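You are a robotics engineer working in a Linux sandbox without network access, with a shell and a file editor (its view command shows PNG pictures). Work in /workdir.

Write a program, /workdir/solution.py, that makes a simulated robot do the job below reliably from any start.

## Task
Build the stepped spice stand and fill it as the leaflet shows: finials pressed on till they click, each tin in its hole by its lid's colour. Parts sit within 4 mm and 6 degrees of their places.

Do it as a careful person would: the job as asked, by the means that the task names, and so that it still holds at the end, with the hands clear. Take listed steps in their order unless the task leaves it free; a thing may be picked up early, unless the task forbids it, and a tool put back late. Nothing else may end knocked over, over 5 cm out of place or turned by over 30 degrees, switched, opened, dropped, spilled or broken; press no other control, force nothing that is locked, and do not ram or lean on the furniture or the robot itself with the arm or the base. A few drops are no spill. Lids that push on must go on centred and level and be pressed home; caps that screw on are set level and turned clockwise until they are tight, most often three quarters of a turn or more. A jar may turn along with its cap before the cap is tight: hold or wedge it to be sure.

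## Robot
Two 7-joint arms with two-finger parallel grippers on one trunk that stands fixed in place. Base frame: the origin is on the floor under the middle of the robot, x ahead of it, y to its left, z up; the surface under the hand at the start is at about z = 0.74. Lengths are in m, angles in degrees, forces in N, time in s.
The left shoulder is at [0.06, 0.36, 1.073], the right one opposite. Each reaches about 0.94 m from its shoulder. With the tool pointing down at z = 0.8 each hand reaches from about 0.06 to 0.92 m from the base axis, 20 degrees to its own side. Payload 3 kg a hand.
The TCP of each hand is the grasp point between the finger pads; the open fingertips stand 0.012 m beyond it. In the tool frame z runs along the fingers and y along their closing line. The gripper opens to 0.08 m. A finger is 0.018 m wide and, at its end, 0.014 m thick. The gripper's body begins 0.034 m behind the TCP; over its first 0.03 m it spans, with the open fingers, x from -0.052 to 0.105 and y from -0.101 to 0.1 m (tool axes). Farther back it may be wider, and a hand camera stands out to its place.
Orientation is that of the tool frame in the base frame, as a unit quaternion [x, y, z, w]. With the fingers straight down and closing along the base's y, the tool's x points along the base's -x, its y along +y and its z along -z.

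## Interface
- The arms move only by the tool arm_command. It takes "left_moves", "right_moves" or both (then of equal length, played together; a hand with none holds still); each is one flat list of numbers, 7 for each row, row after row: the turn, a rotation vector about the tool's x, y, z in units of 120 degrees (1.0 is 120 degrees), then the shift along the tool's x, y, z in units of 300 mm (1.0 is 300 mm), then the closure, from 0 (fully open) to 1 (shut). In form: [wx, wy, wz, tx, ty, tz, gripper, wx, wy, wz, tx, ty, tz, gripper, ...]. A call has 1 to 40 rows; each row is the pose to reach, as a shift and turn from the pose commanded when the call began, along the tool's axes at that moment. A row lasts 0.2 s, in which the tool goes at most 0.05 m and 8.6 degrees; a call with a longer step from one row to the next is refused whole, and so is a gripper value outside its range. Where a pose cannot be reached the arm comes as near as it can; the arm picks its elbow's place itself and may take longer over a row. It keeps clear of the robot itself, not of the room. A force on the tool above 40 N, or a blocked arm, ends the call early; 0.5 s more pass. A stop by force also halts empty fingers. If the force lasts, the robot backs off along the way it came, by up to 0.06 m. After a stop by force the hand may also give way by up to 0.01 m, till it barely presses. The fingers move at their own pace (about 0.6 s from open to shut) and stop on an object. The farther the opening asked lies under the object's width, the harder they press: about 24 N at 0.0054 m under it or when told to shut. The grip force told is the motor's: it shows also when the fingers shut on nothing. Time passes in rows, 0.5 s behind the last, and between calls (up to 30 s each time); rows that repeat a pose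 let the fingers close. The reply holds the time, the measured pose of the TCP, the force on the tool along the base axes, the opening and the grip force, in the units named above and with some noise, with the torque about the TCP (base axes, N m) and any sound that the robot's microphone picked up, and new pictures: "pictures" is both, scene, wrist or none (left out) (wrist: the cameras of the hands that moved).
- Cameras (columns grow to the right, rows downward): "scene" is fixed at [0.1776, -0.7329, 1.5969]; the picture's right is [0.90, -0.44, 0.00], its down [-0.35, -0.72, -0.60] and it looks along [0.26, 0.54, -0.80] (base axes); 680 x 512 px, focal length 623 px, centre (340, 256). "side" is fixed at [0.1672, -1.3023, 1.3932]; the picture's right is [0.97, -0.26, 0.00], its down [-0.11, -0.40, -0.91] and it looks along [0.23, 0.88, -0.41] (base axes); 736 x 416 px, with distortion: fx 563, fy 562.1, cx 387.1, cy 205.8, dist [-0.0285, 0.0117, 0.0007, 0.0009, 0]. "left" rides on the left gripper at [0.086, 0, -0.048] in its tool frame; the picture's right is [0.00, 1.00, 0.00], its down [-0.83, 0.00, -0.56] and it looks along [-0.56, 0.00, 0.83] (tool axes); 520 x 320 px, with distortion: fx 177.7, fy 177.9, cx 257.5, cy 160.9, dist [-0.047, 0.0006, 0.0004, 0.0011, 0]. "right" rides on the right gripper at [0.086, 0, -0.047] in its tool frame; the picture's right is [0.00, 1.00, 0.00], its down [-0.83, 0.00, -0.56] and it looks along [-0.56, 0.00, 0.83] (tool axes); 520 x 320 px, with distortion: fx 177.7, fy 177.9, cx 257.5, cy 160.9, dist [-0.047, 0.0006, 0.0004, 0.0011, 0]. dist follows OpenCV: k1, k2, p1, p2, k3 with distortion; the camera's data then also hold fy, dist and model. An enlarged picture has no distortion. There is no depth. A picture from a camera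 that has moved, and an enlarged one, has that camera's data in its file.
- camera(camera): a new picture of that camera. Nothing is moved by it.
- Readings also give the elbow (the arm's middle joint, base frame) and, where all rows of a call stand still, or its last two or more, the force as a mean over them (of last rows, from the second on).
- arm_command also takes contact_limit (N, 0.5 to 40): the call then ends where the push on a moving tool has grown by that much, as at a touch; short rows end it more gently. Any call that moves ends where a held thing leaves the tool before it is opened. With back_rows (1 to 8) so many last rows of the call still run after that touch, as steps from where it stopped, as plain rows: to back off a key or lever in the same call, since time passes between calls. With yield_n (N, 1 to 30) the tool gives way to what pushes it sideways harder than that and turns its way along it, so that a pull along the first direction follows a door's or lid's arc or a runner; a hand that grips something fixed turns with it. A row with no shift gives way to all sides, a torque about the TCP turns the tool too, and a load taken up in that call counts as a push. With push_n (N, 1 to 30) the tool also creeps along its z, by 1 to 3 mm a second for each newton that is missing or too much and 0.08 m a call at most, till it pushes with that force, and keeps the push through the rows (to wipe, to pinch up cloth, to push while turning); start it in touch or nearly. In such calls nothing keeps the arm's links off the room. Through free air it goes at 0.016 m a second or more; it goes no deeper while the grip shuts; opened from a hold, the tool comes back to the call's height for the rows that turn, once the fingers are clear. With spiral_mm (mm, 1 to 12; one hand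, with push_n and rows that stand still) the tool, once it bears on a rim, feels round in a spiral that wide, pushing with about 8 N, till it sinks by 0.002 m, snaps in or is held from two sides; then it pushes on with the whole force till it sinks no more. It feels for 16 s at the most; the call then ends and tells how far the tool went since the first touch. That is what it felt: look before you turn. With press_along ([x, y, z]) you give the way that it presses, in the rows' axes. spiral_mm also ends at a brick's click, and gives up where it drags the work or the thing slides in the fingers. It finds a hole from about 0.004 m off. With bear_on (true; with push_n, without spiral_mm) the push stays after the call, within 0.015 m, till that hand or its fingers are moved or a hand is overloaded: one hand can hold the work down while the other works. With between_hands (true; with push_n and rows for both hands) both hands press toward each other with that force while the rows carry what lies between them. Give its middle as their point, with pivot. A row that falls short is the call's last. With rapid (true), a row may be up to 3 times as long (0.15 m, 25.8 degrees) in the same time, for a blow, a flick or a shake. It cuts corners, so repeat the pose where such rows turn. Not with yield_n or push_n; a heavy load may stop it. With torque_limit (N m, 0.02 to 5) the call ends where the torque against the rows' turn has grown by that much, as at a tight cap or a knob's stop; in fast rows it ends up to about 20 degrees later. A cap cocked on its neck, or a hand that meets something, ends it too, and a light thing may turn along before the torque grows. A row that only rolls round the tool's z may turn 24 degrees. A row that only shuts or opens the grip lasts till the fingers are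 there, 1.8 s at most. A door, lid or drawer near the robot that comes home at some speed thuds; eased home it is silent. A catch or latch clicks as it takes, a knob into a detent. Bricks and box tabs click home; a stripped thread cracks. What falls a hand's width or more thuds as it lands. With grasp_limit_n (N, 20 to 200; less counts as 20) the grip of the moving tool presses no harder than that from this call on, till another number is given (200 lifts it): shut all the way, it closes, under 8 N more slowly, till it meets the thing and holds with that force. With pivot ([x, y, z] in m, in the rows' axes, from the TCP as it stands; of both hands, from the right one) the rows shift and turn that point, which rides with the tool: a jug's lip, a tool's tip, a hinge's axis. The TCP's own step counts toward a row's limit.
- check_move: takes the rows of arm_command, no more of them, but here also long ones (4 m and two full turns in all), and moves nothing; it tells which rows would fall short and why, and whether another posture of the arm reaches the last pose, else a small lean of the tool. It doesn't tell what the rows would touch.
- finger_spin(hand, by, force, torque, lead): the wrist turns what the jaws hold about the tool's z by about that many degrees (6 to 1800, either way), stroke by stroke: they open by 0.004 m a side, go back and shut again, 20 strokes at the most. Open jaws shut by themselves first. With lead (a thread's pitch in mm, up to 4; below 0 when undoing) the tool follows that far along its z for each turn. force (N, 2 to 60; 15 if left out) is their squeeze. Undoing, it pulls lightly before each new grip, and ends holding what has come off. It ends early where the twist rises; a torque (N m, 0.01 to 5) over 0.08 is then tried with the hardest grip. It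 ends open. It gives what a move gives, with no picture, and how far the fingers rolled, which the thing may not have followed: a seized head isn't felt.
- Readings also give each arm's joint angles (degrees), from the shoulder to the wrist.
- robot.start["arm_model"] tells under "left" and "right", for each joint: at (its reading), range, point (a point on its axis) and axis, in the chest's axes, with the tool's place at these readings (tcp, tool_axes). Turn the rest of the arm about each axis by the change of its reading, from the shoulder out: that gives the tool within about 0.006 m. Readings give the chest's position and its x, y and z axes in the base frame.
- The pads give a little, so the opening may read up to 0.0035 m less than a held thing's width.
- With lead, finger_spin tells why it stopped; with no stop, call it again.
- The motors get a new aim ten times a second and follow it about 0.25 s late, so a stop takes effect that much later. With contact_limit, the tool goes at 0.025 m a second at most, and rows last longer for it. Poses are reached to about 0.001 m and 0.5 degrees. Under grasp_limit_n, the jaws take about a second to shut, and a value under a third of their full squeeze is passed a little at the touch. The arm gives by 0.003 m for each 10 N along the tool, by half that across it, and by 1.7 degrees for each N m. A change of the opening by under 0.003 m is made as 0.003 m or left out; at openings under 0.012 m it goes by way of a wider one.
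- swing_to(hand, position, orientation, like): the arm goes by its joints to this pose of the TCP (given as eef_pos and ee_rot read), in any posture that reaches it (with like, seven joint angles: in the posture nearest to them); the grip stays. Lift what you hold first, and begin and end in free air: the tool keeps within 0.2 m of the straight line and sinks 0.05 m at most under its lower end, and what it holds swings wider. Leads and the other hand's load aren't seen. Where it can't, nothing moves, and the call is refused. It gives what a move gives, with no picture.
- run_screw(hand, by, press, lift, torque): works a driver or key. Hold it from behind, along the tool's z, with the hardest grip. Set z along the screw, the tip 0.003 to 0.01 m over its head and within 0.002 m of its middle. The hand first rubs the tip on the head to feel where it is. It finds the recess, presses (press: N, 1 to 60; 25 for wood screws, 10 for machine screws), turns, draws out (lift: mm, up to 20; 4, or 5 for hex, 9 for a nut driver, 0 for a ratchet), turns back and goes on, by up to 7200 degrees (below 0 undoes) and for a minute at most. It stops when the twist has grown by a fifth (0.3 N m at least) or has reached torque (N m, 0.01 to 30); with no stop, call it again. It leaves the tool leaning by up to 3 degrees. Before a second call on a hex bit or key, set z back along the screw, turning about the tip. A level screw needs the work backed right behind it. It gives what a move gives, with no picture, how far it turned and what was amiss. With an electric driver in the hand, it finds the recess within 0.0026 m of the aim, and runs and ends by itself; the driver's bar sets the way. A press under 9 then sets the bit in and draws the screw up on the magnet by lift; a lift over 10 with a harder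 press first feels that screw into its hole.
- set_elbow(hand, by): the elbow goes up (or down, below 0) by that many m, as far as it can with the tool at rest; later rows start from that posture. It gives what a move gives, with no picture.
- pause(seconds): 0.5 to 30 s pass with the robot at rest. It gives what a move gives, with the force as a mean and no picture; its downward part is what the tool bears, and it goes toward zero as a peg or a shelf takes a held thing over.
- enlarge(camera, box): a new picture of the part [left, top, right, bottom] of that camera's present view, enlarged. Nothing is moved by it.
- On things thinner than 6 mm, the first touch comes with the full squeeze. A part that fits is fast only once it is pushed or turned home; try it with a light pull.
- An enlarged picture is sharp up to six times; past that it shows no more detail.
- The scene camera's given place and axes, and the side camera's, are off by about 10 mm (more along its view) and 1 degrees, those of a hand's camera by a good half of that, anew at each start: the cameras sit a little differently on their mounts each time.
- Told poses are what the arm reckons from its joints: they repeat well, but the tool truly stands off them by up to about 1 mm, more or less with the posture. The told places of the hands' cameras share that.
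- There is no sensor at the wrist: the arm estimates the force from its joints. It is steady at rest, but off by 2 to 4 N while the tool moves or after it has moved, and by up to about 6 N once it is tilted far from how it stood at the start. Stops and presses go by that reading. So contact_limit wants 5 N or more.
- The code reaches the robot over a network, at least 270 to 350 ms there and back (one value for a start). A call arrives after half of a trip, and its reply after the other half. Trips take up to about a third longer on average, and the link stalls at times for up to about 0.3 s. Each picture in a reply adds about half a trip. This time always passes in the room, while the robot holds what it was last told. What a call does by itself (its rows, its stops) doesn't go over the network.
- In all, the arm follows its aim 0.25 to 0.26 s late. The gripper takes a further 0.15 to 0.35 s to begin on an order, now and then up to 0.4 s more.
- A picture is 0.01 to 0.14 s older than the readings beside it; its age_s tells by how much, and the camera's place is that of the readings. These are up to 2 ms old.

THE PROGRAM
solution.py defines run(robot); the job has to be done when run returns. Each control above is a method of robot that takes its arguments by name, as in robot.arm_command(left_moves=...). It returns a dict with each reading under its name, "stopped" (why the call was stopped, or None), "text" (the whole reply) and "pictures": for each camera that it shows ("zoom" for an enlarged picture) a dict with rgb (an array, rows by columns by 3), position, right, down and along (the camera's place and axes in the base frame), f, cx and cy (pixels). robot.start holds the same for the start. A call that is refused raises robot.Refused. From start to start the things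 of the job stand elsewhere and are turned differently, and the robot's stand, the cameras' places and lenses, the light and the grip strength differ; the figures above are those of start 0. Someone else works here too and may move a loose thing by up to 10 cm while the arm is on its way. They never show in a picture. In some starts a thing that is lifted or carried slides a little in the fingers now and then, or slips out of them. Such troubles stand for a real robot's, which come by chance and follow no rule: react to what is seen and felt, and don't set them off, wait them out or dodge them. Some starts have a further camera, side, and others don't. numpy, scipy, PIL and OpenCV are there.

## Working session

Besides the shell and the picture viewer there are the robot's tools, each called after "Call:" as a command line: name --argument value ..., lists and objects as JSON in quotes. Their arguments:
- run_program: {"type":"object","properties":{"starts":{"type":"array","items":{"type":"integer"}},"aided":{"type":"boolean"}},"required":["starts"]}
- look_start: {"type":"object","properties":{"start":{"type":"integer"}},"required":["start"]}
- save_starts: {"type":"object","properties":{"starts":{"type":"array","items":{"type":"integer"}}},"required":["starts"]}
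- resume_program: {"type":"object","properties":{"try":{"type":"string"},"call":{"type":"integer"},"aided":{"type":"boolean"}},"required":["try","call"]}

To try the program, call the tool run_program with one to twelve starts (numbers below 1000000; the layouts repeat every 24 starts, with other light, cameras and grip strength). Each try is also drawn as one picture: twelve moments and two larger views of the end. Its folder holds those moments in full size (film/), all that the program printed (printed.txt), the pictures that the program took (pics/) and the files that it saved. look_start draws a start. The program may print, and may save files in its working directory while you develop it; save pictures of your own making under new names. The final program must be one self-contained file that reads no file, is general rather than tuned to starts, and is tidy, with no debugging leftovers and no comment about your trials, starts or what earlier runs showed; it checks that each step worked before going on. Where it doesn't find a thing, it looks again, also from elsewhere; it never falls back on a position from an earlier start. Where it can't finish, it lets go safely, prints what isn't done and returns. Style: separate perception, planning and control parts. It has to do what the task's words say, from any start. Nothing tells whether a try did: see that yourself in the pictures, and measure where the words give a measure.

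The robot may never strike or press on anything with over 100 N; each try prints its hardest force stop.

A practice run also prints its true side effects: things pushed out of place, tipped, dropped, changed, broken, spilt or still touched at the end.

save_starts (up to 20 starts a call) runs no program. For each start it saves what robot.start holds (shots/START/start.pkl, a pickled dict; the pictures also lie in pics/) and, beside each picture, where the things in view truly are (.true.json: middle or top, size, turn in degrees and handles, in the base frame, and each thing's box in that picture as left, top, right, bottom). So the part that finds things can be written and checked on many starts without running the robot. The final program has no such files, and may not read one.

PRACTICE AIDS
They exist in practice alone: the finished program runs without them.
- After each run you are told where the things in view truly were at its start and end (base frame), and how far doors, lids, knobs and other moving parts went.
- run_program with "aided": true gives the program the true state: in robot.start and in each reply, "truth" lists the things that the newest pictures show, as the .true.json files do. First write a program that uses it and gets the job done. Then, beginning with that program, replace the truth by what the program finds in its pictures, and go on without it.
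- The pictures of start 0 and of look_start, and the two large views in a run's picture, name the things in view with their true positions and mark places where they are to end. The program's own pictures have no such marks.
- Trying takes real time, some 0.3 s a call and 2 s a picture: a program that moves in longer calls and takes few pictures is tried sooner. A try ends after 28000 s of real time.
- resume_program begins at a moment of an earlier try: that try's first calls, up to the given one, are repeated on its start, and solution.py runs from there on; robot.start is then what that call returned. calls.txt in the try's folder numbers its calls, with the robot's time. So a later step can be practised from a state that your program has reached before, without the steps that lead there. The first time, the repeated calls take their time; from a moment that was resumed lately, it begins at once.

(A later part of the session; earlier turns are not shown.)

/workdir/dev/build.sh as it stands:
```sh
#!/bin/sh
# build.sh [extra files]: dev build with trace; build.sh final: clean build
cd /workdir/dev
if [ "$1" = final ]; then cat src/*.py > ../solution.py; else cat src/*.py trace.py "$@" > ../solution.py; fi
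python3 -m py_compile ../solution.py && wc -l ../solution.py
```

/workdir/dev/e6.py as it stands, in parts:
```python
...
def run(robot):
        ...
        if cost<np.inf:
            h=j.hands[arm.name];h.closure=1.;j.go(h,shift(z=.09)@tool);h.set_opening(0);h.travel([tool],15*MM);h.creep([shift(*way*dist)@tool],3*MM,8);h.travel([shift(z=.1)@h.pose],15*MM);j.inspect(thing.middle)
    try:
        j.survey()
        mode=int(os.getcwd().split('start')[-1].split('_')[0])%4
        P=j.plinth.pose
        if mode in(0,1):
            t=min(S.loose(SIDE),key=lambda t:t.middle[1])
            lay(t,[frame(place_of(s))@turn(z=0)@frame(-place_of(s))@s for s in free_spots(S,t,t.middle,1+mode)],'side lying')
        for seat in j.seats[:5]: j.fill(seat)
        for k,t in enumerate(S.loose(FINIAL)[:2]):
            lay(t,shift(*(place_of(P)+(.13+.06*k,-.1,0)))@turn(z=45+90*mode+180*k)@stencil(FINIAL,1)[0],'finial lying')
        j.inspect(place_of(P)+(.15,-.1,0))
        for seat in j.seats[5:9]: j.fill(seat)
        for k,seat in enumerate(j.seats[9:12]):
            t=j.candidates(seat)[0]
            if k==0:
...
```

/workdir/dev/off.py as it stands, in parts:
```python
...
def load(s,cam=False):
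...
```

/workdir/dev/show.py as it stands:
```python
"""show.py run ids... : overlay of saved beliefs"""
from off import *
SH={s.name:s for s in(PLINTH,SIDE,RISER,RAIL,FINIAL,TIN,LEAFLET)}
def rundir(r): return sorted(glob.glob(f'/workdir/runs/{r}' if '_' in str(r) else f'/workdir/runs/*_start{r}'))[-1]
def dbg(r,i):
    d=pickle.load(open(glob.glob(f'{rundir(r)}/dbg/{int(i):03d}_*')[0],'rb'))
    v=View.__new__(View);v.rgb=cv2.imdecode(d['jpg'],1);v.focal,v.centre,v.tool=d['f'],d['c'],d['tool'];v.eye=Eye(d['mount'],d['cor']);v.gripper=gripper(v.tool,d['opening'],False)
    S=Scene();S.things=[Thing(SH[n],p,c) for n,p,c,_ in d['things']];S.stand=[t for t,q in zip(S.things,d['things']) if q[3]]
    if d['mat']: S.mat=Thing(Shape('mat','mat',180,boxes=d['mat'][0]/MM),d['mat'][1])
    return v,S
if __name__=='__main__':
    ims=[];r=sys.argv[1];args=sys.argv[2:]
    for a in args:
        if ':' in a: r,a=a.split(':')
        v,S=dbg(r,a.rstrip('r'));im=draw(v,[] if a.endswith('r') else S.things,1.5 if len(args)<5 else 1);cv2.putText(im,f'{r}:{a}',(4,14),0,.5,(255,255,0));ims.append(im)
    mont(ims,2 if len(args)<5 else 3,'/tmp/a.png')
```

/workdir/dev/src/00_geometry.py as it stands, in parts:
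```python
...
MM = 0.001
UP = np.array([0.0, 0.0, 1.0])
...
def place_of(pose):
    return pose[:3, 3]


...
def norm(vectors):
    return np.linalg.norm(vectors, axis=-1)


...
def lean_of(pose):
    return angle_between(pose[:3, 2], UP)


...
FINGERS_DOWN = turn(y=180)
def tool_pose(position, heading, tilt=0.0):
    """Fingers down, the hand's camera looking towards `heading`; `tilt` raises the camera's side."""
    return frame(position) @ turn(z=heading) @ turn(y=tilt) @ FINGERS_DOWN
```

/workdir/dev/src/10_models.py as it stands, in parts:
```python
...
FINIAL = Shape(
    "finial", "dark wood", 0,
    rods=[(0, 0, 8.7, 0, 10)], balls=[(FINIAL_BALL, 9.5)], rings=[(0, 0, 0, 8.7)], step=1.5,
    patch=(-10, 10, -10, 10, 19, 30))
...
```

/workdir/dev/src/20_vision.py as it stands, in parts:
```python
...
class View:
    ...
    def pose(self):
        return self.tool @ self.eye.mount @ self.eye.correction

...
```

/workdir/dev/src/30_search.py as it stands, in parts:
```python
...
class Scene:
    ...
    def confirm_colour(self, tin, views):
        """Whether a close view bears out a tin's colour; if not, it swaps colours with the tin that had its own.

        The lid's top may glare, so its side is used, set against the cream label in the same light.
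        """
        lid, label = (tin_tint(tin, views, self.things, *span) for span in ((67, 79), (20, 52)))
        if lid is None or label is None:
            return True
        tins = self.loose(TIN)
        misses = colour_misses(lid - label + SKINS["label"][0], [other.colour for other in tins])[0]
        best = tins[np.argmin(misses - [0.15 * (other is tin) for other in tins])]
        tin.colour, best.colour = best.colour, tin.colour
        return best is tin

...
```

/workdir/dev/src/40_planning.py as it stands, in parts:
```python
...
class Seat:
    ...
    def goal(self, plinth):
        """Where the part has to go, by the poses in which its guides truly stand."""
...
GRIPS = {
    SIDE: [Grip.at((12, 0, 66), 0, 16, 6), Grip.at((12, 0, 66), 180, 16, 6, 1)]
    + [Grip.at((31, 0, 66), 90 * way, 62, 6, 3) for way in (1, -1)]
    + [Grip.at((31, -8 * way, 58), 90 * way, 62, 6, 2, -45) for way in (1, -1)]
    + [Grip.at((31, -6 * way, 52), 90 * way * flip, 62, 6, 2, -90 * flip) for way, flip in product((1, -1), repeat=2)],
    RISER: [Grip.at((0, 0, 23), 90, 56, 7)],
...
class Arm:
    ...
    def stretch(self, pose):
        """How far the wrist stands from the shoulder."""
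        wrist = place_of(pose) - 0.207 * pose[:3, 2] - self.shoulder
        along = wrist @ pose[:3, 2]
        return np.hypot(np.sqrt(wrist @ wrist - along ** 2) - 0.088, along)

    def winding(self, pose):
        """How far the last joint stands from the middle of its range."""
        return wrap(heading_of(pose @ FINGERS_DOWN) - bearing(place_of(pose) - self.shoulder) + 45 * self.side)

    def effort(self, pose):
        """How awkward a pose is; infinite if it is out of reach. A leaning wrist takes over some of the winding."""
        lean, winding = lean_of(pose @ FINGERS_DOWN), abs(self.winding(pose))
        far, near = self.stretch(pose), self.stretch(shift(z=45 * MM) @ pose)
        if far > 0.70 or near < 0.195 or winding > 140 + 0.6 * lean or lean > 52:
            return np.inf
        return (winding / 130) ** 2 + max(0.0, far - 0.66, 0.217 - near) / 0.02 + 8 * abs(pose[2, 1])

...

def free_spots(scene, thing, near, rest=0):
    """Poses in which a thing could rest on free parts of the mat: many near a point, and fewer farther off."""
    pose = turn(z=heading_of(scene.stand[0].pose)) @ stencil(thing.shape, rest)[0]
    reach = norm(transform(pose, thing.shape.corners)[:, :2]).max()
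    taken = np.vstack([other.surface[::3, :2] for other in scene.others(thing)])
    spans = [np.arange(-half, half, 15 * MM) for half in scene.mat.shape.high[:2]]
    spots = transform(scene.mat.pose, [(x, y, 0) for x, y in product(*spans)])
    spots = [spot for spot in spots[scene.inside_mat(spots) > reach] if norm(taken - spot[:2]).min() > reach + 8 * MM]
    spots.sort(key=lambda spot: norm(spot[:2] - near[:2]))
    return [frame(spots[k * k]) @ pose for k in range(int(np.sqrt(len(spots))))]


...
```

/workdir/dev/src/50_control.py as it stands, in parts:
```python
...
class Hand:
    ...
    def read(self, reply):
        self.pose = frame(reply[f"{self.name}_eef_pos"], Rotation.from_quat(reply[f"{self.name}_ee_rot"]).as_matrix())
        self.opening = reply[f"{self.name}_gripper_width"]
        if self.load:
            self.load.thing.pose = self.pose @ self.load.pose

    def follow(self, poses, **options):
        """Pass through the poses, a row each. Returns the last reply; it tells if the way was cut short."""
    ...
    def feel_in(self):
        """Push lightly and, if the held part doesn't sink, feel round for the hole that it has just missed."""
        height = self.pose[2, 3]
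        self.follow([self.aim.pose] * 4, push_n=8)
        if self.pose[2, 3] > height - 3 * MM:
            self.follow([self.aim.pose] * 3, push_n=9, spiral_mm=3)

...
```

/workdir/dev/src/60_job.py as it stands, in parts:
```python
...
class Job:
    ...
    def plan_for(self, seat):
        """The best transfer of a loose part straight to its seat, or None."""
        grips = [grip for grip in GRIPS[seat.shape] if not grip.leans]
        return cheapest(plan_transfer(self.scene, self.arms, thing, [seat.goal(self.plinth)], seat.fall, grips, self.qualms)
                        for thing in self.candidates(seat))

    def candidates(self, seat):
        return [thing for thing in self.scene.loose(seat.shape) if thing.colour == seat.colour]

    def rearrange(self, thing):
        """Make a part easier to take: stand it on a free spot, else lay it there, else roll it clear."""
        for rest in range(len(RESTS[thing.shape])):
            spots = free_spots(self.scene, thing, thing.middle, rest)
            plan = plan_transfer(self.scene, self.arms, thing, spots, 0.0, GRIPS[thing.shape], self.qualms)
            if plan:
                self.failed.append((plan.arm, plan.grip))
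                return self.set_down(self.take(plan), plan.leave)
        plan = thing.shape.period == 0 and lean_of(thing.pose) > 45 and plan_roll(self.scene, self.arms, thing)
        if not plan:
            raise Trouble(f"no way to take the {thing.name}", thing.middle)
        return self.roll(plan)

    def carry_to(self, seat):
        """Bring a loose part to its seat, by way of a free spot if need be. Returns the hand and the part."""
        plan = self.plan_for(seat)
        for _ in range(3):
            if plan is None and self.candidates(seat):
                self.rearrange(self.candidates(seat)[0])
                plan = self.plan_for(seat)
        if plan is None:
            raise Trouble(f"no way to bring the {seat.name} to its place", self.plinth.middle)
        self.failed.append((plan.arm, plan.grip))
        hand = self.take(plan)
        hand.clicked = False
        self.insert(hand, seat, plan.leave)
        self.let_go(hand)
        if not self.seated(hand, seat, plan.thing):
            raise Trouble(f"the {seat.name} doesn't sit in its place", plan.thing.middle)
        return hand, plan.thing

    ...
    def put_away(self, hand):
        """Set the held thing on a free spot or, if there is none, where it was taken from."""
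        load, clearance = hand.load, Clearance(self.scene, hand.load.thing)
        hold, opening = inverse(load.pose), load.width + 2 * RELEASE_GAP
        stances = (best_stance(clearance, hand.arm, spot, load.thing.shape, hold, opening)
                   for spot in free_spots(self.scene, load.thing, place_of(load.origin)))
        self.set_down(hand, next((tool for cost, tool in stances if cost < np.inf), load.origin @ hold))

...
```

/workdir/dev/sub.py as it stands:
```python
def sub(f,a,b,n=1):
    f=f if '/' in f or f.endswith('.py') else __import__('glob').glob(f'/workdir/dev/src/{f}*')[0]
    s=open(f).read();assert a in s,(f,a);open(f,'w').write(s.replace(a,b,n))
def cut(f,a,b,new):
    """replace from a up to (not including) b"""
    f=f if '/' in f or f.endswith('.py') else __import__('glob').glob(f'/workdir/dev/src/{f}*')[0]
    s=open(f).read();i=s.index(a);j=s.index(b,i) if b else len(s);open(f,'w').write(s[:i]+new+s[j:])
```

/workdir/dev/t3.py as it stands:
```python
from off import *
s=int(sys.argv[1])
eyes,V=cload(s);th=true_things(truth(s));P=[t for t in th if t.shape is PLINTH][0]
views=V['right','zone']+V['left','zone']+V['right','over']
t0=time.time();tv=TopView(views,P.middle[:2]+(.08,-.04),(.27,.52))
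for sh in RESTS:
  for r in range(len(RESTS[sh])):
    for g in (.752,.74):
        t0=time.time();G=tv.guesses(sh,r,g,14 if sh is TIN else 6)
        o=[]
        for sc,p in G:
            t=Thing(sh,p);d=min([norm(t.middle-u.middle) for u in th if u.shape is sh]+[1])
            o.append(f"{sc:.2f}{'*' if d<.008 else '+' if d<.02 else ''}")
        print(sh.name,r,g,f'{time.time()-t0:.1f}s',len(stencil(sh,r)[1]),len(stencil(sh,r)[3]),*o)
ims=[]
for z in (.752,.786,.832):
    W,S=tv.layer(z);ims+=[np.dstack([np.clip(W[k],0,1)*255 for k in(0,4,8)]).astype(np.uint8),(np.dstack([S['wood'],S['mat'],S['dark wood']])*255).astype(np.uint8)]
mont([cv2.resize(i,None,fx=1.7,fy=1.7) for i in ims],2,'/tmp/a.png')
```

```bash
cd /workdir/dev && python3 - <<'E'
from sub import *
sub('30','[0.15 * (other is tin)','[0.25 * (other is tin)')
sub('40','near < 0.195','near < 0.18')
sub('40','''    def winding(self, pose):''','''    def reaches(self, point):
        """Whether the fingers, pointing down, get to a thing that stands there with ease."""
        return 0.21 < self.stretch(tool_pose(point + 0.08 * UP, 0)) < 0.65

    def winding(self, pose):''')
sub('40','''def free_spots(scene, thing, near, rest=0):
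    """Poses in which a thing could rest on free parts of the mat: many near a point, and fewer farther off."""''','''def free_spots(scene, arms, thing, near, rest=0):
    """Poses in which a thing could rest on the free mat, in reach of an arm: many near a point, fewer farther off."""''')
sub('40','''    spots.sort(key=lambda spot: norm(spot[:2] - near[:2]))
''','''    spots = sorted((spot for spot in spots if any(arm.reaches(spot) for arm in arms)), key=lambda spot: norm(spot - near))
''')
sub('50','''        self.follow([self.aim.pose] * 4, push_n=8)
        if self.pose[2, 3] > height - 3 * MM:
            self.follow([self.aim.pose] * 3, push_n=9, spiral_mm=3)''','''        way = {"press_along": (-self.aim.pose[2, :3]).tolist()} if lean_of(self.pose @ FINGERS_DOWN) > 10 else {}
        self.follow([self.aim.pose] * 4, push_n=8, **way)
        if self.pose[2, 3] > height - 3 * MM:
            self.follow([self.aim.pose] * 3, push_n=9, spiral_mm=3, **way)''')
sub('60','''        """The best transfer of a loose part straight to its seat, or None."""
        grips = [grip for grip in GRIPS[seat.shape] if not grip.leans]''','''        """The best transfer of a loose part straight to its seat, or None.

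        Only a finial is seated by a leaning hand: it is too low to be stood up on the mat first.
        """
        grips = [grip for grip in GRIPS[seat.shape] if seat.shape is FINIAL or not grip.leans]''')
sub('60','''    def rearrange(self, thing):
        """Make a part easier to take: stand it on a free spot, else lay it there, else roll it clear."""
''','''    def rearrange(self, thing, seat):
        """Make a part easier to take: stand it on a free spot, else lay it there, else roll it clear."""
        arms = [arm for arm in self.arms if arm.reaches(place_of(seat.goal(self.plinth)))] or self.arms
''')
sub('60','free_spots(self.scene, thing, thing.middle, rest)','free_spots(self.scene, arms, thing, thing.middle, rest)')
sub('60','self.rearrange(self.candidates(seat)[0])','self.rearrange(self.candidates(seat)[0], seat)')
sub('60','free_spots(self.scene, load.thing, place_of(load.origin))','free_spots(self.scene, [hand.arm], load.thing, place_of(load.origin))')
s=open('e6.py').read();open('e6.py','w').write(s.replace('free_spots(S,t,','free_spots(S,j.arms,t,'))
s=open('/tmp/t3.py').read();open('/tmp/t3.py','w').write(s.replace('free_spots(S,t,','free_spots(S,arms,t,'))
E
grep -h "LAY\|NUDGE\|TROUBLE" ../runs/017_*/trace.txt | cut -c1-150; ls -d ../runs/017*
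```

```text
  62.9 c38 LAY side lying False
 213.0 c112 LAY finial lying False
 213.0 c112 LAY finial lying False
 326.0 c176 LAY tin by plinth False
 338.6 c183 NUDGE green tin inf
 363.2 c195 LAY tin to leaflet False
 372.6 c201 NUDGE brown tin inf
 396.7 c213 LAY tin lying True
 409.4 c217 TROUBLE take the tin has a white lid
 428.6 c227 TROUBLE take the tin has a white lid
 223.4 c114 LAY finial lying False
 223.4 c114 LAY finial lying False
 346.8 c182 LAY tin by plinth False
 360.1 c189 NUDGE green tin inf
 387.8 c201 LAY tin to leaflet True
 419.3 c216 NUDGE brown tin 0.5575550325504429
 588.2 c304 LAY tin lying False
  64.2 c38 LAY side lying False
 238.9 c117 LAY finial lying False
 238.9 c117 LAY finial lying False
 382.5 c194 LAY tin by plinth False
 395.4 c201 NUDGE green tin inf
 420.1 c213 LAY tin to leaflet True
 455.1 c229 NUDGE brown tin 0.7621034500169623
 624.8 c316 LAY tin lying True
 227.0 c115 LAY finial lying False
 227.0 c115 LAY finial lying False
 319.1 c163 TROUBLE bring no way to bring the front right finial to its place
 375.4 c193 TROUBLE bring no way to bring the front right finial to its place
 432.0 c223 TROUBLE bring no way to bring the front right finial to its place
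 488.3 c253 TROUBLE bring no way to bring the front right finial to its place
 501.1 c261 TROUBLE take the finial isn't where it was
 557.0 c291 TROUBLE bring no way to bring the front right finial to its place
 613.7 c321 TROUBLE bring no way to bring the front right finial to its place
 671.4 c351 TROUBLE bring no way to bring the front right finial to its place
 722.8 c378 LAY tin by plinth False
 733.3 c384 NUDGE green tin inf
 760.1 c396 LAY tin to leaflet True
 794.0 c411 NUDGE brown tin 0.41236346705825005
 906.1 c457 LAY tin lying False
../runs/017_start0
../runs/017_start19
../runs/017_start5
../runs/017_start6
```

```bash
cd /workdir/dev && ./build.sh
```

```text
1777 ../solution.py
```

Call:
run_program --starts '[20,21,22,23,4,1,13,17]'

```text
start 20: the program ran to its end; ended at 635 s after 317 calls; force stops 0; side effects: none; picture: runs/018_start20/film.png
truly, at the start (base frame, m): rack plinth middle [0.49, -0.01, 0.769], turned -89.0 degrees; stepped side middle [0.482, -0.21, 0.799], turned -89.0 degrees; stepped side middle [0.482, -0.26, 0.799], turned -89.0 degrees; riser block middle [0.576, -0.402, 0.769], turned -40.0 degrees; holed rail middle [0.623, -0.008, 0.756], turned -89.0 degrees; holed rail middle [0.709, -0.008, 0.756], turned -89.0 degrees; basil tin middle [0.639, 0.205, 0.792], turned -104.0 degrees; caraway tin middle [0.486, 0.288, 0.792], turned 89.0 degrees; chilli tin middle [0.543, 0.271, 0.792], turned 82.0 degrees; fennel tin middle [0.707, 0.205, 0.792], turned -104.0 degrees; juniper tin middle [0.416, 0.357, 0.758], turned -1.0 degrees; mace tin middle [0.571, 0.204, 0.792], turned -70.0 degrees; mustard tin middle [0.706, 0.272, 0.792], turned -104.0 degrees; nigella tin middle [0.419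, 0.225, 0.792], turned -117.0 degrees; sesame tin middle [0.647, 0.263, 0.792], turned 12.0 degrees; sumac tin middle [0.496, 0.218, 0.792], turned -87.0 degrees
truly, at the end (base frame, m): rack plinth middle [0.49, -0.01, 0.769], turned -89.0 degrees; stepped side middle [0.488, 0.127, 0.807], turned -90.0 degrees; stepped side middle [0.49, -0.147, 0.807], turned -90.0 degrees; riser block middle [0.521, -0.009, 0.789], turned 91.0 degrees; holed rail middle [0.458, -0.01, 0.806], turned 91.0 degrees; holed rail middle [0.52, -0.01, 0.841], turned -89.0 degrees; basil tin middle [0.52, 0.092, 0.847], turned -43.0 degrees; caraway tin middle [0.52, 0.04, 0.847], turned 74.0 degrees; chilli tin middle [0.52, -0.01, 0.847], turned 83.0 degrees; fennel tin middle [0.521, -0.061, 0.847], turned -136.0 degrees; juniper tin middle [0.523, -0.113, 0.847], turned -135.0 degrees; mace tin middle [0.457, 0.092, 0.812], turned -54.0 degrees; mustard tin middle [0.459, 0.041, 0.812], turned -104.0 degrees; nigella tin middle [0.459, -0.01, 0.812], turned 168.0 degrees; sesame tin middle [0.459, -0.061, 0.812], turned 31.0 degrees; sumac tin middle [0.46, -0.113, 0.812], turned 18.0 degrees
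white tin: the white tin slipped out of the fingers
the stand is built and filled
seated 19 t 634.9 cpu 57

start 21: the program ran to its end; ended at 632 s after 312 calls; force stops 0; side effects: none; picture: runs/018_start21/film.png
truly, at the start (base frame, m): rack plinth middle [0.483, -0.01, 0.769], turned -93.0 degrees; stepped side middle [0.463, -0.21, 0.799], turned -93.0 degrees; stepped side middle [0.461, -0.26, 0.799], turned -93.0 degrees; riser block middle [0.575, -0.37, 0.769], turned -13.0 degrees; holed rail middle [0.616, -0.017, 0.756], turned -93.0 degrees; holed rail middle [0.72, 0.001, 0.756], turned 94.0 degrees; basil tin middle [0.644, 0.195, 0.792], turned -108.0 degrees; caraway tin middle [0.511, 0.269, 0.792], turned -91.0 degrees; chilli tin middle [0.577, 0.374, 0.758], turned 175.0 degrees; fennel tin middle [0.712, 0.192, 0.792], turned -108.0 degrees; juniper tin middle [0.458, 0.286, 0.792], turned -165.0 degrees; mace tin middle [0.576, 0.198, 0.792], turned -74.0 degrees; mustard tin middle [0.737, 0.27, 0.792], turned 97.0 degrees; nigella tin middle [0.44, 0.205, 0.792], turned -91.0 degrees; sesame tin middle [0.676, 0.26, 0.792], turned 127.0 degrees; sumac tin middle [0.508, 0.202, 0.792], turned -108.0 degrees
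truly, at the end (base frame, m): rack plinth middle [0.483, -0.01, 0.769], turned -93.0 degrees; stepped side middle [0.477, -0.148, 0.807], turned -93.0 degrees; stepped side middle [0.49, 0.126, 0.807], turned -93.0 degrees; riser block middle [0.514, -0.011, 0.789], turned 88.0 degrees; holed rail middle [0.453, -0.009, 0.806], turned 87.0 degrees; holed rail middle [0.515, -0.012, 0.841], turned 87.0 degrees; basil tin middle [0.52, 0.089, 0.847], turned -126.0 degrees; caraway tin middle [0.517, 0.039, 0.847], turned -108.0 degrees; chilli tin middle [0.514, -0.012, 0.847], turned 4.0 degrees; fennel tin middle [0.512, -0.063, 0.847], turned -140.0 degrees; juniper tin middle [0.511, -0.114, 0.847], turned 163.0 degrees; mace tin middle [0.457, 0.092, 0.812], turned -31.0 degrees; mustard tin middle [0.456, 0.042, 0.812], turned 95.0 degrees; nigella tin middle [0.454, -0.009, 0.812], turned -168.0 degrees; sesame tin middle [0.45, -0.061, 0.812], turned 125.0 degrees; sumac tin middle [0.448, -0.111, 0.812], turned -80.0 degrees
the stand is built and filled
seated 19 t 631.5 cpu 51

start 22: the program ran to its end; ended at 616 s after 298 calls; force stops 0; side effects: none; picture: runs/018_start22/film.png
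truly, at the start (base frame, m): rack plinth middle [0.364, -0.095, 0.769], turned -90.0 degrees; stepped side middle [0.354, -0.295, 0.799], turned -90.0 degrees; stepped side middle [0.354, -0.345, 0.799], turned -90.0 degrees; riser block middle [0.494, -0.494, 0.768], turned 158.0 degrees; holed rail middle [0.497, -0.095, 0.756], turned -90.0 degrees; holed rail middle [0.583, -0.095, 0.756], turned -90.0 degrees; basil tin middle [0.515, 0.118, 0.792], turned -105.0 degrees; caraway tin middle [0.379, 0.185, 0.792], turned -88.0 degrees; chilli tin middle [0.457, 0.211, 0.792], turned -92.0 degrees; fennel tin middle [0.596, 0.134, 0.792], turned -38.0 degrees; juniper tin middle [0.32, 0.217, 0.792], turned 120.0 degrees; mace tin middle [0.447, 0.118, 0.792], turned -71.0 degrees; mustard tin middle [0.585, 0.213, 0.792], turned 73.0 degrees; nigella tin middle [0.281, 0.109, 0.792], turned -72.0 degrees; sesame tin middle [0.523, 0.24, 0.78], turned -125.0 degrees; sumac tin middle [0.379, 0.118, 0.792], turned -105.0 degrees
truly, at the end (base frame, m): rack plinth middle [0.364, -0.095, 0.769], turned -90.0 degrees; stepped side middle [0.364, 0.042, 0.807], turned -90.0 degrees; stepped side middle [0.363, -0.232, 0.807], turned -90.0 degrees; riser block middle [0.395, -0.095, 0.789], turned -90.0 degrees; holed rail middle [0.333, -0.095, 0.806], turned 90.0 degrees; holed rail middle [0.394, -0.096, 0.841], turned -90.0 degrees; basil tin middle [0.395, 0.006, 0.847], turned -151.0 degrees; caraway tin middle [0.394, -0.046, 0.847], turned -103.0 degrees; chilli tin middle [0.394, -0.096, 0.847], turned -93.0 degrees; fennel tin middle [0.394, -0.147, 0.847], turned -53.0 degrees; juniper tin middle [0.393, -0.198, 0.847], turned 75.0 degrees; mace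 tin middle [0.334, 0.007, 0.812], turned 169.0 degrees; mustard tin middle [0.334, -0.044, 0.812], turned 88.0 degrees; nigella tin middle [0.334, -0.094, 0.812], turned -103.0 degrees; sesame tin middle [0.334, -0.146, 0.812], turned -110.0 degrees; sumac tin middle [0.334, -0.196, 0.812], turned -165.0 degrees
the stand is built and filled
seated 19 t 616.1 cpu 53

start 23: the program ran to its end; ended at 682 s after 325 calls; force stops 0; side effects: none; picture: runs/018_start23/film.png
truly, at the start (base frame, m): rack plinth middle [0.375, -0.198, 0.769], turned -88.0 degrees; stepped side middle [0.373, -0.398, 0.799], turned -88.0 degrees; stepped side middle [0.375, -0.448, 0.799], turned -88.0 degrees; riser block middle [0.463, -0.525, 0.769], turned 2.0 degrees; holed rail middle [0.508, -0.193, 0.756], turned -88.0 degrees; holed rail middle [0.594, -0.189, 0.756], turned -88.0 degrees; basil tin middle [0.518, 0.021, 0.792], turned -103.0 degrees; caraway tin middle [0.353, 0.137, 0.78], turned 113.0 degrees; chilli tin middle [0.448, 0.085, 0.792], turned -69.0 degrees; fennel tin middle [0.604, 0.025, 0.792], turned 64.0 degrees; juniper tin middle [0.312, 0.08, 0.792], turned -86.0 degrees; mace tin middle [0.45, 0.018, 0.792], turned -69.0 degrees; mustard tin middle [0.604, 0.189, 0.758], turned -178.0 degrees; nigella tin middle [0.314, 0.013, 0.792], turned -86.0 degrees; sesame tin middle [0.516, 0.088, 0.792], turned -69.0 degrees; sumac tin middle [0.382, 0.016, 0.792], turned -103.0 degrees
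truly, at the end (base frame, m): rack plinth middle [0.375, -0.198, 0.769], turned -88.0 degrees; stepped side middle [0.37, -0.061, 0.807], turned -88.0 degrees; stepped side middle [0.381, -0.335, 0.807], turned -88.0 degrees; riser block middle [0.406, -0.197, 0.789], turned 93.0 degrees; holed rail middle [0.407, -0.198, 0.841], turned 92.0 degrees; holed rail middle [0.345, -0.199, 0.806], turned -87.0 degrees; basil tin middle [0.404, -0.096, 0.847], turned -86.0 degrees; caraway tin middle [0.406, -0.148, 0.847], turned 85.0 degrees; chilli tin middle [0.408, -0.198, 0.847], turned -127.0 degrees; fennel tin middle [0.41, -0.25, 0.847], turned 51.0 degrees; juniper tin middle [0.412, -0.3, 0.847], turned -129.0 degrees; mace tin middle [0.34, -0.098, 0.812], turned -157.0 degrees; mustard tin middle [0.342, -0.148, 0.812], turned 77.0 degrees; nigella tin middle [0.345, -0.2, 0.812], turned -178.0 degrees; sesame tin middle [0.348, -0.251, 0.812], turned -112.0 degrees; sumac tin middle [0.35, -0.302, 0.812], turned -130.0 degrees
black tin: the black tin slipped out of the fingers
the stand is built and filled
seated 19 t 682.1 cpu 63

start 4: the program ran to its end; ended at 639 s after 327 calls; force stops 0; side effects: none; picture: runs/018_start4/film.png
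truly, at the start (base frame, m): rack plinth middle [0.452, 0.024, 0.769], turned -90.0 degrees; stepped side middle [0.443, -0.176, 0.799], turned -90.0 degrees; stepped side middle [0.443, -0.226, 0.799], turned -90.0 degrees; riser block middle [0.497, -0.379, 0.768], turned -88.0 degrees; holed rail middle [0.585, 0.025, 0.756], turned -90.0 degrees; holed rail middle [0.701, 0.0, 0.756], turned 100.0 degrees; basil tin middle [0.601, 0.238, 0.792], turned -105.0 degrees; caraway tin middle [0.465, 0.304, 0.792], turned -88.0 degrees; chilli tin middle [0.533, 0.305, 0.792], turned -71.0 degrees; fennel tin middle [0.669, 0.239, 0.792], turned -105.0 degrees; juniper tin middle [0.386, 0.323, 0.792], turned -179.0 degrees; mace tin middle [0.533, 0.238, 0.792], turned -71.0 degrees; mustard tin middle [0.702, 0.321, 0.792], turned 163.0 degrees; nigella tin middle [0.38, 0.266, 0.792], turned -13.0 degrees; sesame tin middle [0.601, 0.305, 0.792], turned -71.0 degrees; sumac tin middle [0.465, 0.237, 0.792], turned -105.0 degrees
truly, at the end (base frame, m): rack plinth middle [0.452, 0.025, 0.769], turned -90.0 degrees; stepped side middle [0.454, -0.112, 0.807], turned -90.0 degrees; stepped side middle [0.451, 0.162, 0.807], turned -90.0 degrees; riser block middle [0.484, 0.026, 0.789], turned -90.0 degrees; holed rail middle [0.421, 0.025, 0.806], turned -89.0 degrees; holed rail middle [0.484, 0.024, 0.841], turned 91.0 degrees; basil tin middle [0.482, 0.126, 0.847], turned -134.0 degrees; caraway tin middle [0.483, 0.076, 0.847], turned -117.0 degrees; chilli tin middle [0.484, 0.025, 0.847], turned -115.0 degrees; fennel tin middle [0.484, -0.027, 0.847], turned -149.0 degrees; juniper tin middle [0.485, -0.077, 0.847], turned 152.0 degrees; mace tin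 middle [0.42, 0.126, 0.812], turned -10.0 degrees; mustard tin middle [0.42, 0.077, 0.812], turned 163.0 degrees; nigella tin middle [0.421, 0.025, 0.812], turned 111.0 degrees; sesame tin middle [0.421, -0.027, 0.812], turned -70.0 degrees; sumac tin middle [0.423, -0.077, 0.812], turned -178.0 degrees
black tin: the black tin slipped out of the fingers
the stand is built and filled
seated 19 t 638.5 cpu 63

start 1: the program ran to its end; ended at 622 s after 313 calls; force stops 0; side effects: none; picture: runs/018_start1/film.png
truly, at the start (base frame, m): rack plinth middle [0.456, -0.049, 0.769], turned -91.0 degrees; stepped side middle [0.442, -0.249, 0.799], turned -91.0 degrees; stepped side middle [0.441, -0.299, 0.799], turned -91.0 degrees; riser block middle [0.503, -0.449, 0.768], turned -152.0 degrees; holed rail middle [0.589, -0.052, 0.756], turned -91.0 degrees; holed rail middle [0.675, -0.054, 0.756], turned -91.0 degrees; basil tin middle [0.611, 0.161, 0.792], turned -106.0 degrees; caraway tin middle [0.454, 0.247, 0.792], turned -56.0 degrees; chilli tin middle [0.533, 0.255, 0.792], turned -87.0 degrees; fennel tin middle [0.703, 0.15, 0.792], turned 94.0 degrees; juniper tin middle [0.371, 0.261, 0.792], turned -168.0 degrees; mace tin middle [0.537, 0.19, 0.792], turned -21.0 degrees; mustard tin middle [0.7, 0.26, 0.792], turned 25.0 degrees; nigella tin middle [0.413, 0.15, 0.792], turned 90.0 degrees; sesame tin middle [0.613, 0.254, 0.792], turned 132.0 degrees; sumac tin middle [0.475, 0.164, 0.792], turned -106.0 degrees
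truly, at the end (base frame, m): rack plinth middle [0.455, -0.049, 0.769], turned -91.0 degrees; stepped side middle [0.458, 0.088, 0.807], turned -91.0 degrees; stepped side middle [0.452, -0.186, 0.807], turned -91.0 degrees; riser block middle [0.486, -0.049, 0.789], turned -92.0 degrees; holed rail middle [0.424, -0.048, 0.806], turned 89.0 degrees; holed rail middle [0.486, -0.05, 0.841], turned -91.0 degrees; basil tin middle [0.487, 0.052, 0.847], turned -107.0 degrees; caraway tin middle [0.487, 0.002, 0.847], turned -72.0 degrees; chilli tin middle [0.486, -0.05, 0.847], turned -118.0 degrees; fennel tin middle [0.485, -0.101, 0.847], turned 63.0 degrees; juniper tin middle [0.484, -0.152, 0.847], turned 161.0 degrees; mace tin middle [0.427, 0.053, 0.812], turned 38.0 degrees; mustard tin middle [0.425, 0.003, 0.812], turned 24.0 degrees; nigella tin middle [0.425, -0.048, 0.812], turned -1.0 degrees; sesame tin middle [0.424, -0.099, 0.812], turned 52.0 degrees; sumac tin middle [0.422, -0.15, 0.812], turned -168.0 degrees
white tin: the white tin slipped out of the fingers
the stand is built and filled
seated 19 t 622.2 cpu 55

start 13: the program ran to its end; ended at 618 s after 304 calls; force stops 0; side effects: none; picture: runs/018_start13/film.png
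truly, at the start (base frame, m): rack plinth middle [0.416, -0.116, 0.769], turned -90.0 degrees; stepped side middle [0.405, -0.316, 0.799], turned -90.0 degrees; stepped side middle [0.405, -0.366, 0.799], turned -90.0 degrees; riser block middle [0.582, -0.499, 0.769], turned -17.0 degrees; holed rail middle [0.549, -0.117, 0.756], turned -90.0 degrees; holed rail middle [0.635, -0.117, 0.756], turned -90.0 degrees; basil tin middle [0.569, 0.096, 0.792], turned -105.0 degrees; caraway tin middle [0.436, 0.194, 0.792], turned -69.0 degrees; chilli tin middle [0.506, 0.218, 0.78], turned -18.0 degrees; fennel tin middle [0.637, 0.096, 0.792], turned -105.0 degrees; juniper tin middle [0.325, 0.272, 0.758], turned 0.0 degrees; mace tin middle [0.501, 0.096, 0.792], turned -71.0 degrees; mustard tin middle [0.645, 0.191, 0.792], turned -120.0 degrees; nigella tin middle [0.365, 0.097, 0.792], turned -88.0 degrees; sesame tin middle [0.569, 0.163, 0.792], turned -71.0 degrees; sumac tin middle [0.433, 0.097, 0.792], turned -105.0 degrees
truly, at the end (base frame, m): rack plinth middle [0.417, -0.116, 0.769], turned -90.0 degrees; stepped side middle [0.416, -0.252, 0.807], turned -90.0 degrees; stepped side middle [0.418, 0.021, 0.807], turned -91.0 degrees; riser block middle [0.448, -0.116, 0.789], turned 89.0 degrees; holed rail middle [0.449, -0.116, 0.841], turned 90.0 degrees; holed rail middle [0.386, -0.114, 0.806], turned -90.0 degrees; basil tin middle [0.451, -0.014, 0.847], turned -151.0 degrees; caraway tin middle [0.45, -0.065, 0.847], turned -54.0 degrees; chilli tin middle [0.45, -0.116, 0.847], turned -48.0 degrees; fennel tin middle [0.45, -0.167, 0.847], turned -105.0 degrees; juniper tin middle [0.448, -0.217, 0.847], turned -132.0 degrees; mace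 tin middle [0.387, -0.013, 0.812], turned -12.0 degrees; mustard tin middle [0.387, -0.064, 0.812], turned -105.0 degrees; nigella tin middle [0.388, -0.114, 0.812], turned -133.0 degrees; sesame tin middle [0.387, -0.164, 0.812], turned -147.0 degrees; sumac tin middle [0.386, -0.215, 0.812], turned -151.0 degrees
the stand is built and filled
seated 19 t 617.5 cpu 54

start 17: the program ran to its end; ended at 631 s after 319 calls; force stops 0; side effects: none; picture: runs/018_start17/film.png
truly, at the start (base frame, m): rack plinth middle [0.514, -0.045, 0.769], turned -90.0 degrees; stepped side middle [0.504, -0.245, 0.799], turned -90.0 degrees; stepped side middle [0.504, -0.295, 0.799], turned -90.0 degrees; riser block middle [0.686, -0.415, 0.769], turned 157.0 degrees; holed rail middle [0.647, -0.045, 0.756], turned -90.0 degrees; holed rail middle [0.757, -0.044, 0.756], turned 84.0 degrees; basil tin middle [0.665, 0.168, 0.792], turned -105.0 degrees; caraway tin middle [0.519, 0.268, 0.792], turned 93.0 degrees; chilli tin middle [0.591, 0.256, 0.792], turned -125.0 degrees; fennel tin middle [0.737, 0.207, 0.792], turned -13.0 degrees; juniper tin middle [0.444, 0.255, 0.792], turned -31.0 degrees; mace tin middle [0.597, 0.168, 0.792], turned -71.0 degrees; mustard tin middle [0.762, 0.337, 0.758], turned -180.0 degrees; nigella tin middle [0.461, 0.168, 0.792], turned -88.0 degrees; sesame tin middle [0.705, 0.289, 0.78], turned 165.0 degrees; sumac tin middle [0.529, 0.168, 0.792], turned -105.0 degrees
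truly, at the end (base frame, m): rack plinth middle [0.514, -0.045, 0.769], turned -90.0 degrees; stepped side middle [0.514, -0.181, 0.807], turned -90.0 degrees; stepped side middle [0.515, 0.092, 0.807], turned -90.0 degrees; riser block middle [0.545, -0.044, 0.789], turned -90.0 degrees; holed rail middle [0.484, -0.045, 0.806], turned 90.0 degrees; holed rail middle [0.546, -0.045, 0.841], turned 90.0 degrees; basil tin middle [0.546, 0.057, 0.847], turned -135.0 degrees; caraway tin middle [0.546, 0.007, 0.847], turned 63.0 degrees; chilli tin middle [0.546, -0.045, 0.847], turned -155.0 degrees; fennel tin middle [0.546, -0.096, 0.847], turned -43.0 degrees; juniper tin middle [0.546, -0.147, 0.847], turned -76.0 degrees; mace tin middle [0.483, 0.057, 0.812], turned -56.0 degrees; mustard tin middle [0.483, 0.007, 0.812], turned 72.0 degrees; nigella tin middle [0.484, -0.044, 0.812], turned -163.0 degrees; sesame tin middle [0.483, -0.096, 0.812], turned 165.0 degrees; sumac tin middle [0.484, -0.146, 0.812], turned -165.0 degrees
left side: the stepped side slipped out of the fingers
yellow tin: the yellow tin slipped out of the fingers
the stand is built and filled
seated 19 t 631.1 cpu 56
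```

View /workdir/runs/018_start22/film.png

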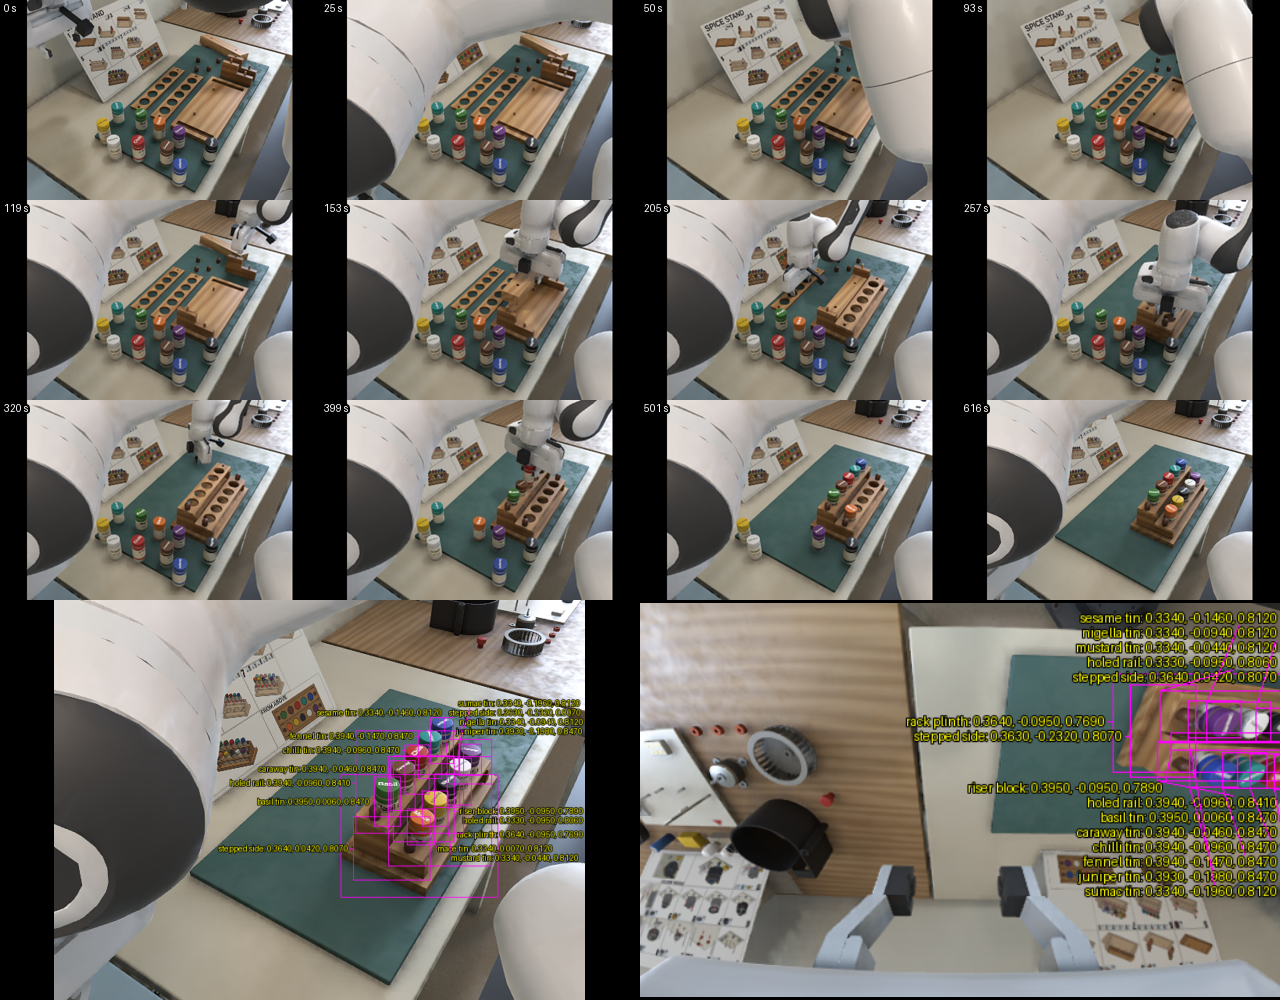

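```bash
cd /workdir/dev; for s in 20 21 22 23 4 1 13 17; do echo "== $s"; W=170 ./tr $s | grep -E "TROUBLE|INSPECT|FELT|PRESSED|SETDOWN|ROLLED|SURVEY" | cut -c1-170; done
```

```text
== 20
 63.1 c38 SURVEY {} [0.71 -3.46 7.55 -0.15 -0.37 -0.82] [-1.87 0.73 7.89 -0.39 -0.2 -0.36] cpu 26
 246.6 c129 PRESSED True
 276.9 c146 PRESSED True
 453.1 c231 SETDOWN
 567.8 c285 TROUBLE insert the white tin slipped out of the fingers
 574.9 c291 INSPECT [0.64 0.25] gone [] new [('white tin', [648.0, 264.0, 792.0], 0)] missing {} #105
== 21
 64.6 c38 SURVEY {} [-1.85 1.16 4.01 -0.77 -0.67 -0.49] [0.27 0.82 6.47 -0.67 -0.16 0.41] cpu 22
 160.2 c77 FELT riser [0.34 0.14 14.38 0.07 0.13 -0.15] -> [0.76 -2.32 0.28 0.64 0.06 0.42]
 274.3 c142 PRESSED True
 305.6 c159 PRESSED True
 336.2 c176 PRESSED True
 416.1 c212 SETDOWN
== 22
 68.3 c38 SURVEY {} [0.1 -0.42 -10.87 -0.58 -0.11 -0.35] [2.95 0.22 7.06 -0.06 0.36 -0.01] cpu 22
 243.4 c123 FELT front left finial [-0.12 0.67 6.64 -0.25 0.04 -0.] -> [0.17 0.36 2.24 -0.25 0.04 -0.]
 257.3 c130 PRESSED True
 310.2 c159 PRESSED True
== 23
 65.7 c38 SURVEY {} [4.2 -3.58 4.53 0.35 -0.44 -0.68] [-1.16 -6.14 -6.3 -0.24 -0.44 -0.2] cpu 23
 132.5 c62 FELT right side [0.57 -0.5 12.49 -0.08 -0.23 -0.21] -> [-1.84 0.66 0.49 0.29 0.68 0.24]
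 164.2 c79 FELT riser [-0.21 -0.51 13.96 -0.13 0.06 -0.02] -> [-1.66 -1.44 -0.03 2.62 0.01 0.56]
 254.7 c128 FELT front left finial [0.49 -0.13 6.88 0.12 0.27 -0.] -> [-0.85 -1.36 0.05 -0.16 -0.36 -0.]
 268.0 c135 PRESSED True
 312.1 c159 FELT back left finial [-0.07 0.8 8.47 0.17 -0.03 -0.] -> [-0.11 0.85 0.16 0.32 -0.36 -0.]
 521.8 c256 SETDOWN
 561.0 c273 TROUBLE insert the black tin slipped out of the fingers
 569.6 c279 INSPECT [0.32 -0.02] gone [] new [('black tin', [299.0, 72.0, 770.0], 91)] missing {} #100
 601.0 c288 SETDOWN
== 4
 62.0 c38 SURVEY {} [3.58 -2.92 1.62 0.08 -0.59 -0.07] [-0.12 -0.8 8.51 -0.06 -0.77 -0.56] cpu 23
 151.6 c76 FELT riser [0.05 -0.56 12.71 0.15 0.02 -0.09] -> [0.42 -0.07 -0.59 0.15 0.02 -0.09]
 180.2 c94 FELT front rail [0.65 0.35 7.31 -0.65 -0.35 -0.1] -> [1.55 0.73 -3. 4.73 -0.93 0.61]
 230.8 c125 FELT front left finial [0.86 0.41 8.86 -0.06 -0.17 0.] -> [0.68 0.37 1.36 0.16 -0.26 0.]
 264.8 c144 PRESSED True
 314.8 c173 PRESSED True
 501.5 c265 TROUBLE insert the black tin slipped out of the fingers
 508.6 c271 INSPECT [0.38 0.27] gone [] new [('black tin', [432.0, 287.0, 770.0], 90)] missing {} #100
 532.9 c282 INSPECT [0.43 0.29] gone ['black tin'] new [('black tin', [425.0, 305.0, 770.0], 90)] missing {} #103
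 532.9 c282 ROLLED black tin left [432.17 286.82 800.46 46.59 173.87 -0.] [420.47 316.6 800.46]
 557.6 c290 SETDOWN
== 1
 64.7 c38 SURVEY {} [-1.99 -8.03 3.87 -0.66 0.09 -0.29] [-0.57 -2.76 6.67 0.02 0.27 -0.24] cpu 25
 162.4 c77 FELT riser [0.21 -0.45 13.7 -0.23 -0.1 -0.] -> [0.05 -3.25 -0.59 -1.21 0.05 -0.97]
 252.7 c130 PRESSED True
 283.0 c147 PRESSED True
 333.9 c176 PRESSED True
 556.6 c281 TROUBLE insert the white tin slipped out of the fingers
 564.0 c287 INSPECT [0.61 0.25] gone [] new [('white tin', [617.0, 255.0, 792.0], 0)] missing {} #105
== 13
 64.1 c38 SURVEY {} [-0.76 3.87 2.92 -0.25 0.28 0.01] [-5.87 -1.3 1.93 -0.45 -0.3 -0.55] cpu 24
 159.2 c77 FELT riser [0.25 -0.52 13.4 0.06 -0.03 -0.15] -> [-0.76 -1.33 -0.1 -0.02 0.21 -0.31]
 246.4 c127 FELT front left finial [-0.48 0.28 8.43 -0.1 -0.07 0.] -> [-0.27 -0.11 0.24 -0.12 0.19 0.]
 302.8 c158 PRESSED True
 453.4 c230 SETDOWN
== 17
 62.3 c38 SURVEY {} [0.89 0.04 -19.78 0.64 -0.06 0.06] [3.58 -5.77 12.7 -0.27 -0.14 0.2] cpu 24
 102.0 c44 TROUBLE insert the stepped side slipped out of the fingers
 108.3 c50 INSPECT [0.51 0.07] gone [] new [('stepped side', [498.0, 18.0, 819.0], 0)] missing {} #22
 311.6 c166 PRESSED True
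 341.3 c183 PRESSED True
 516.1 c263 TROUBLE set_down the yellow tin slipped out of the fingers
 522.9 c269 INSPECT [0.72 0.2] gone [] new [('yellow tin', [711.0, 199.0, 792.0], 0)] missing {} #101
```

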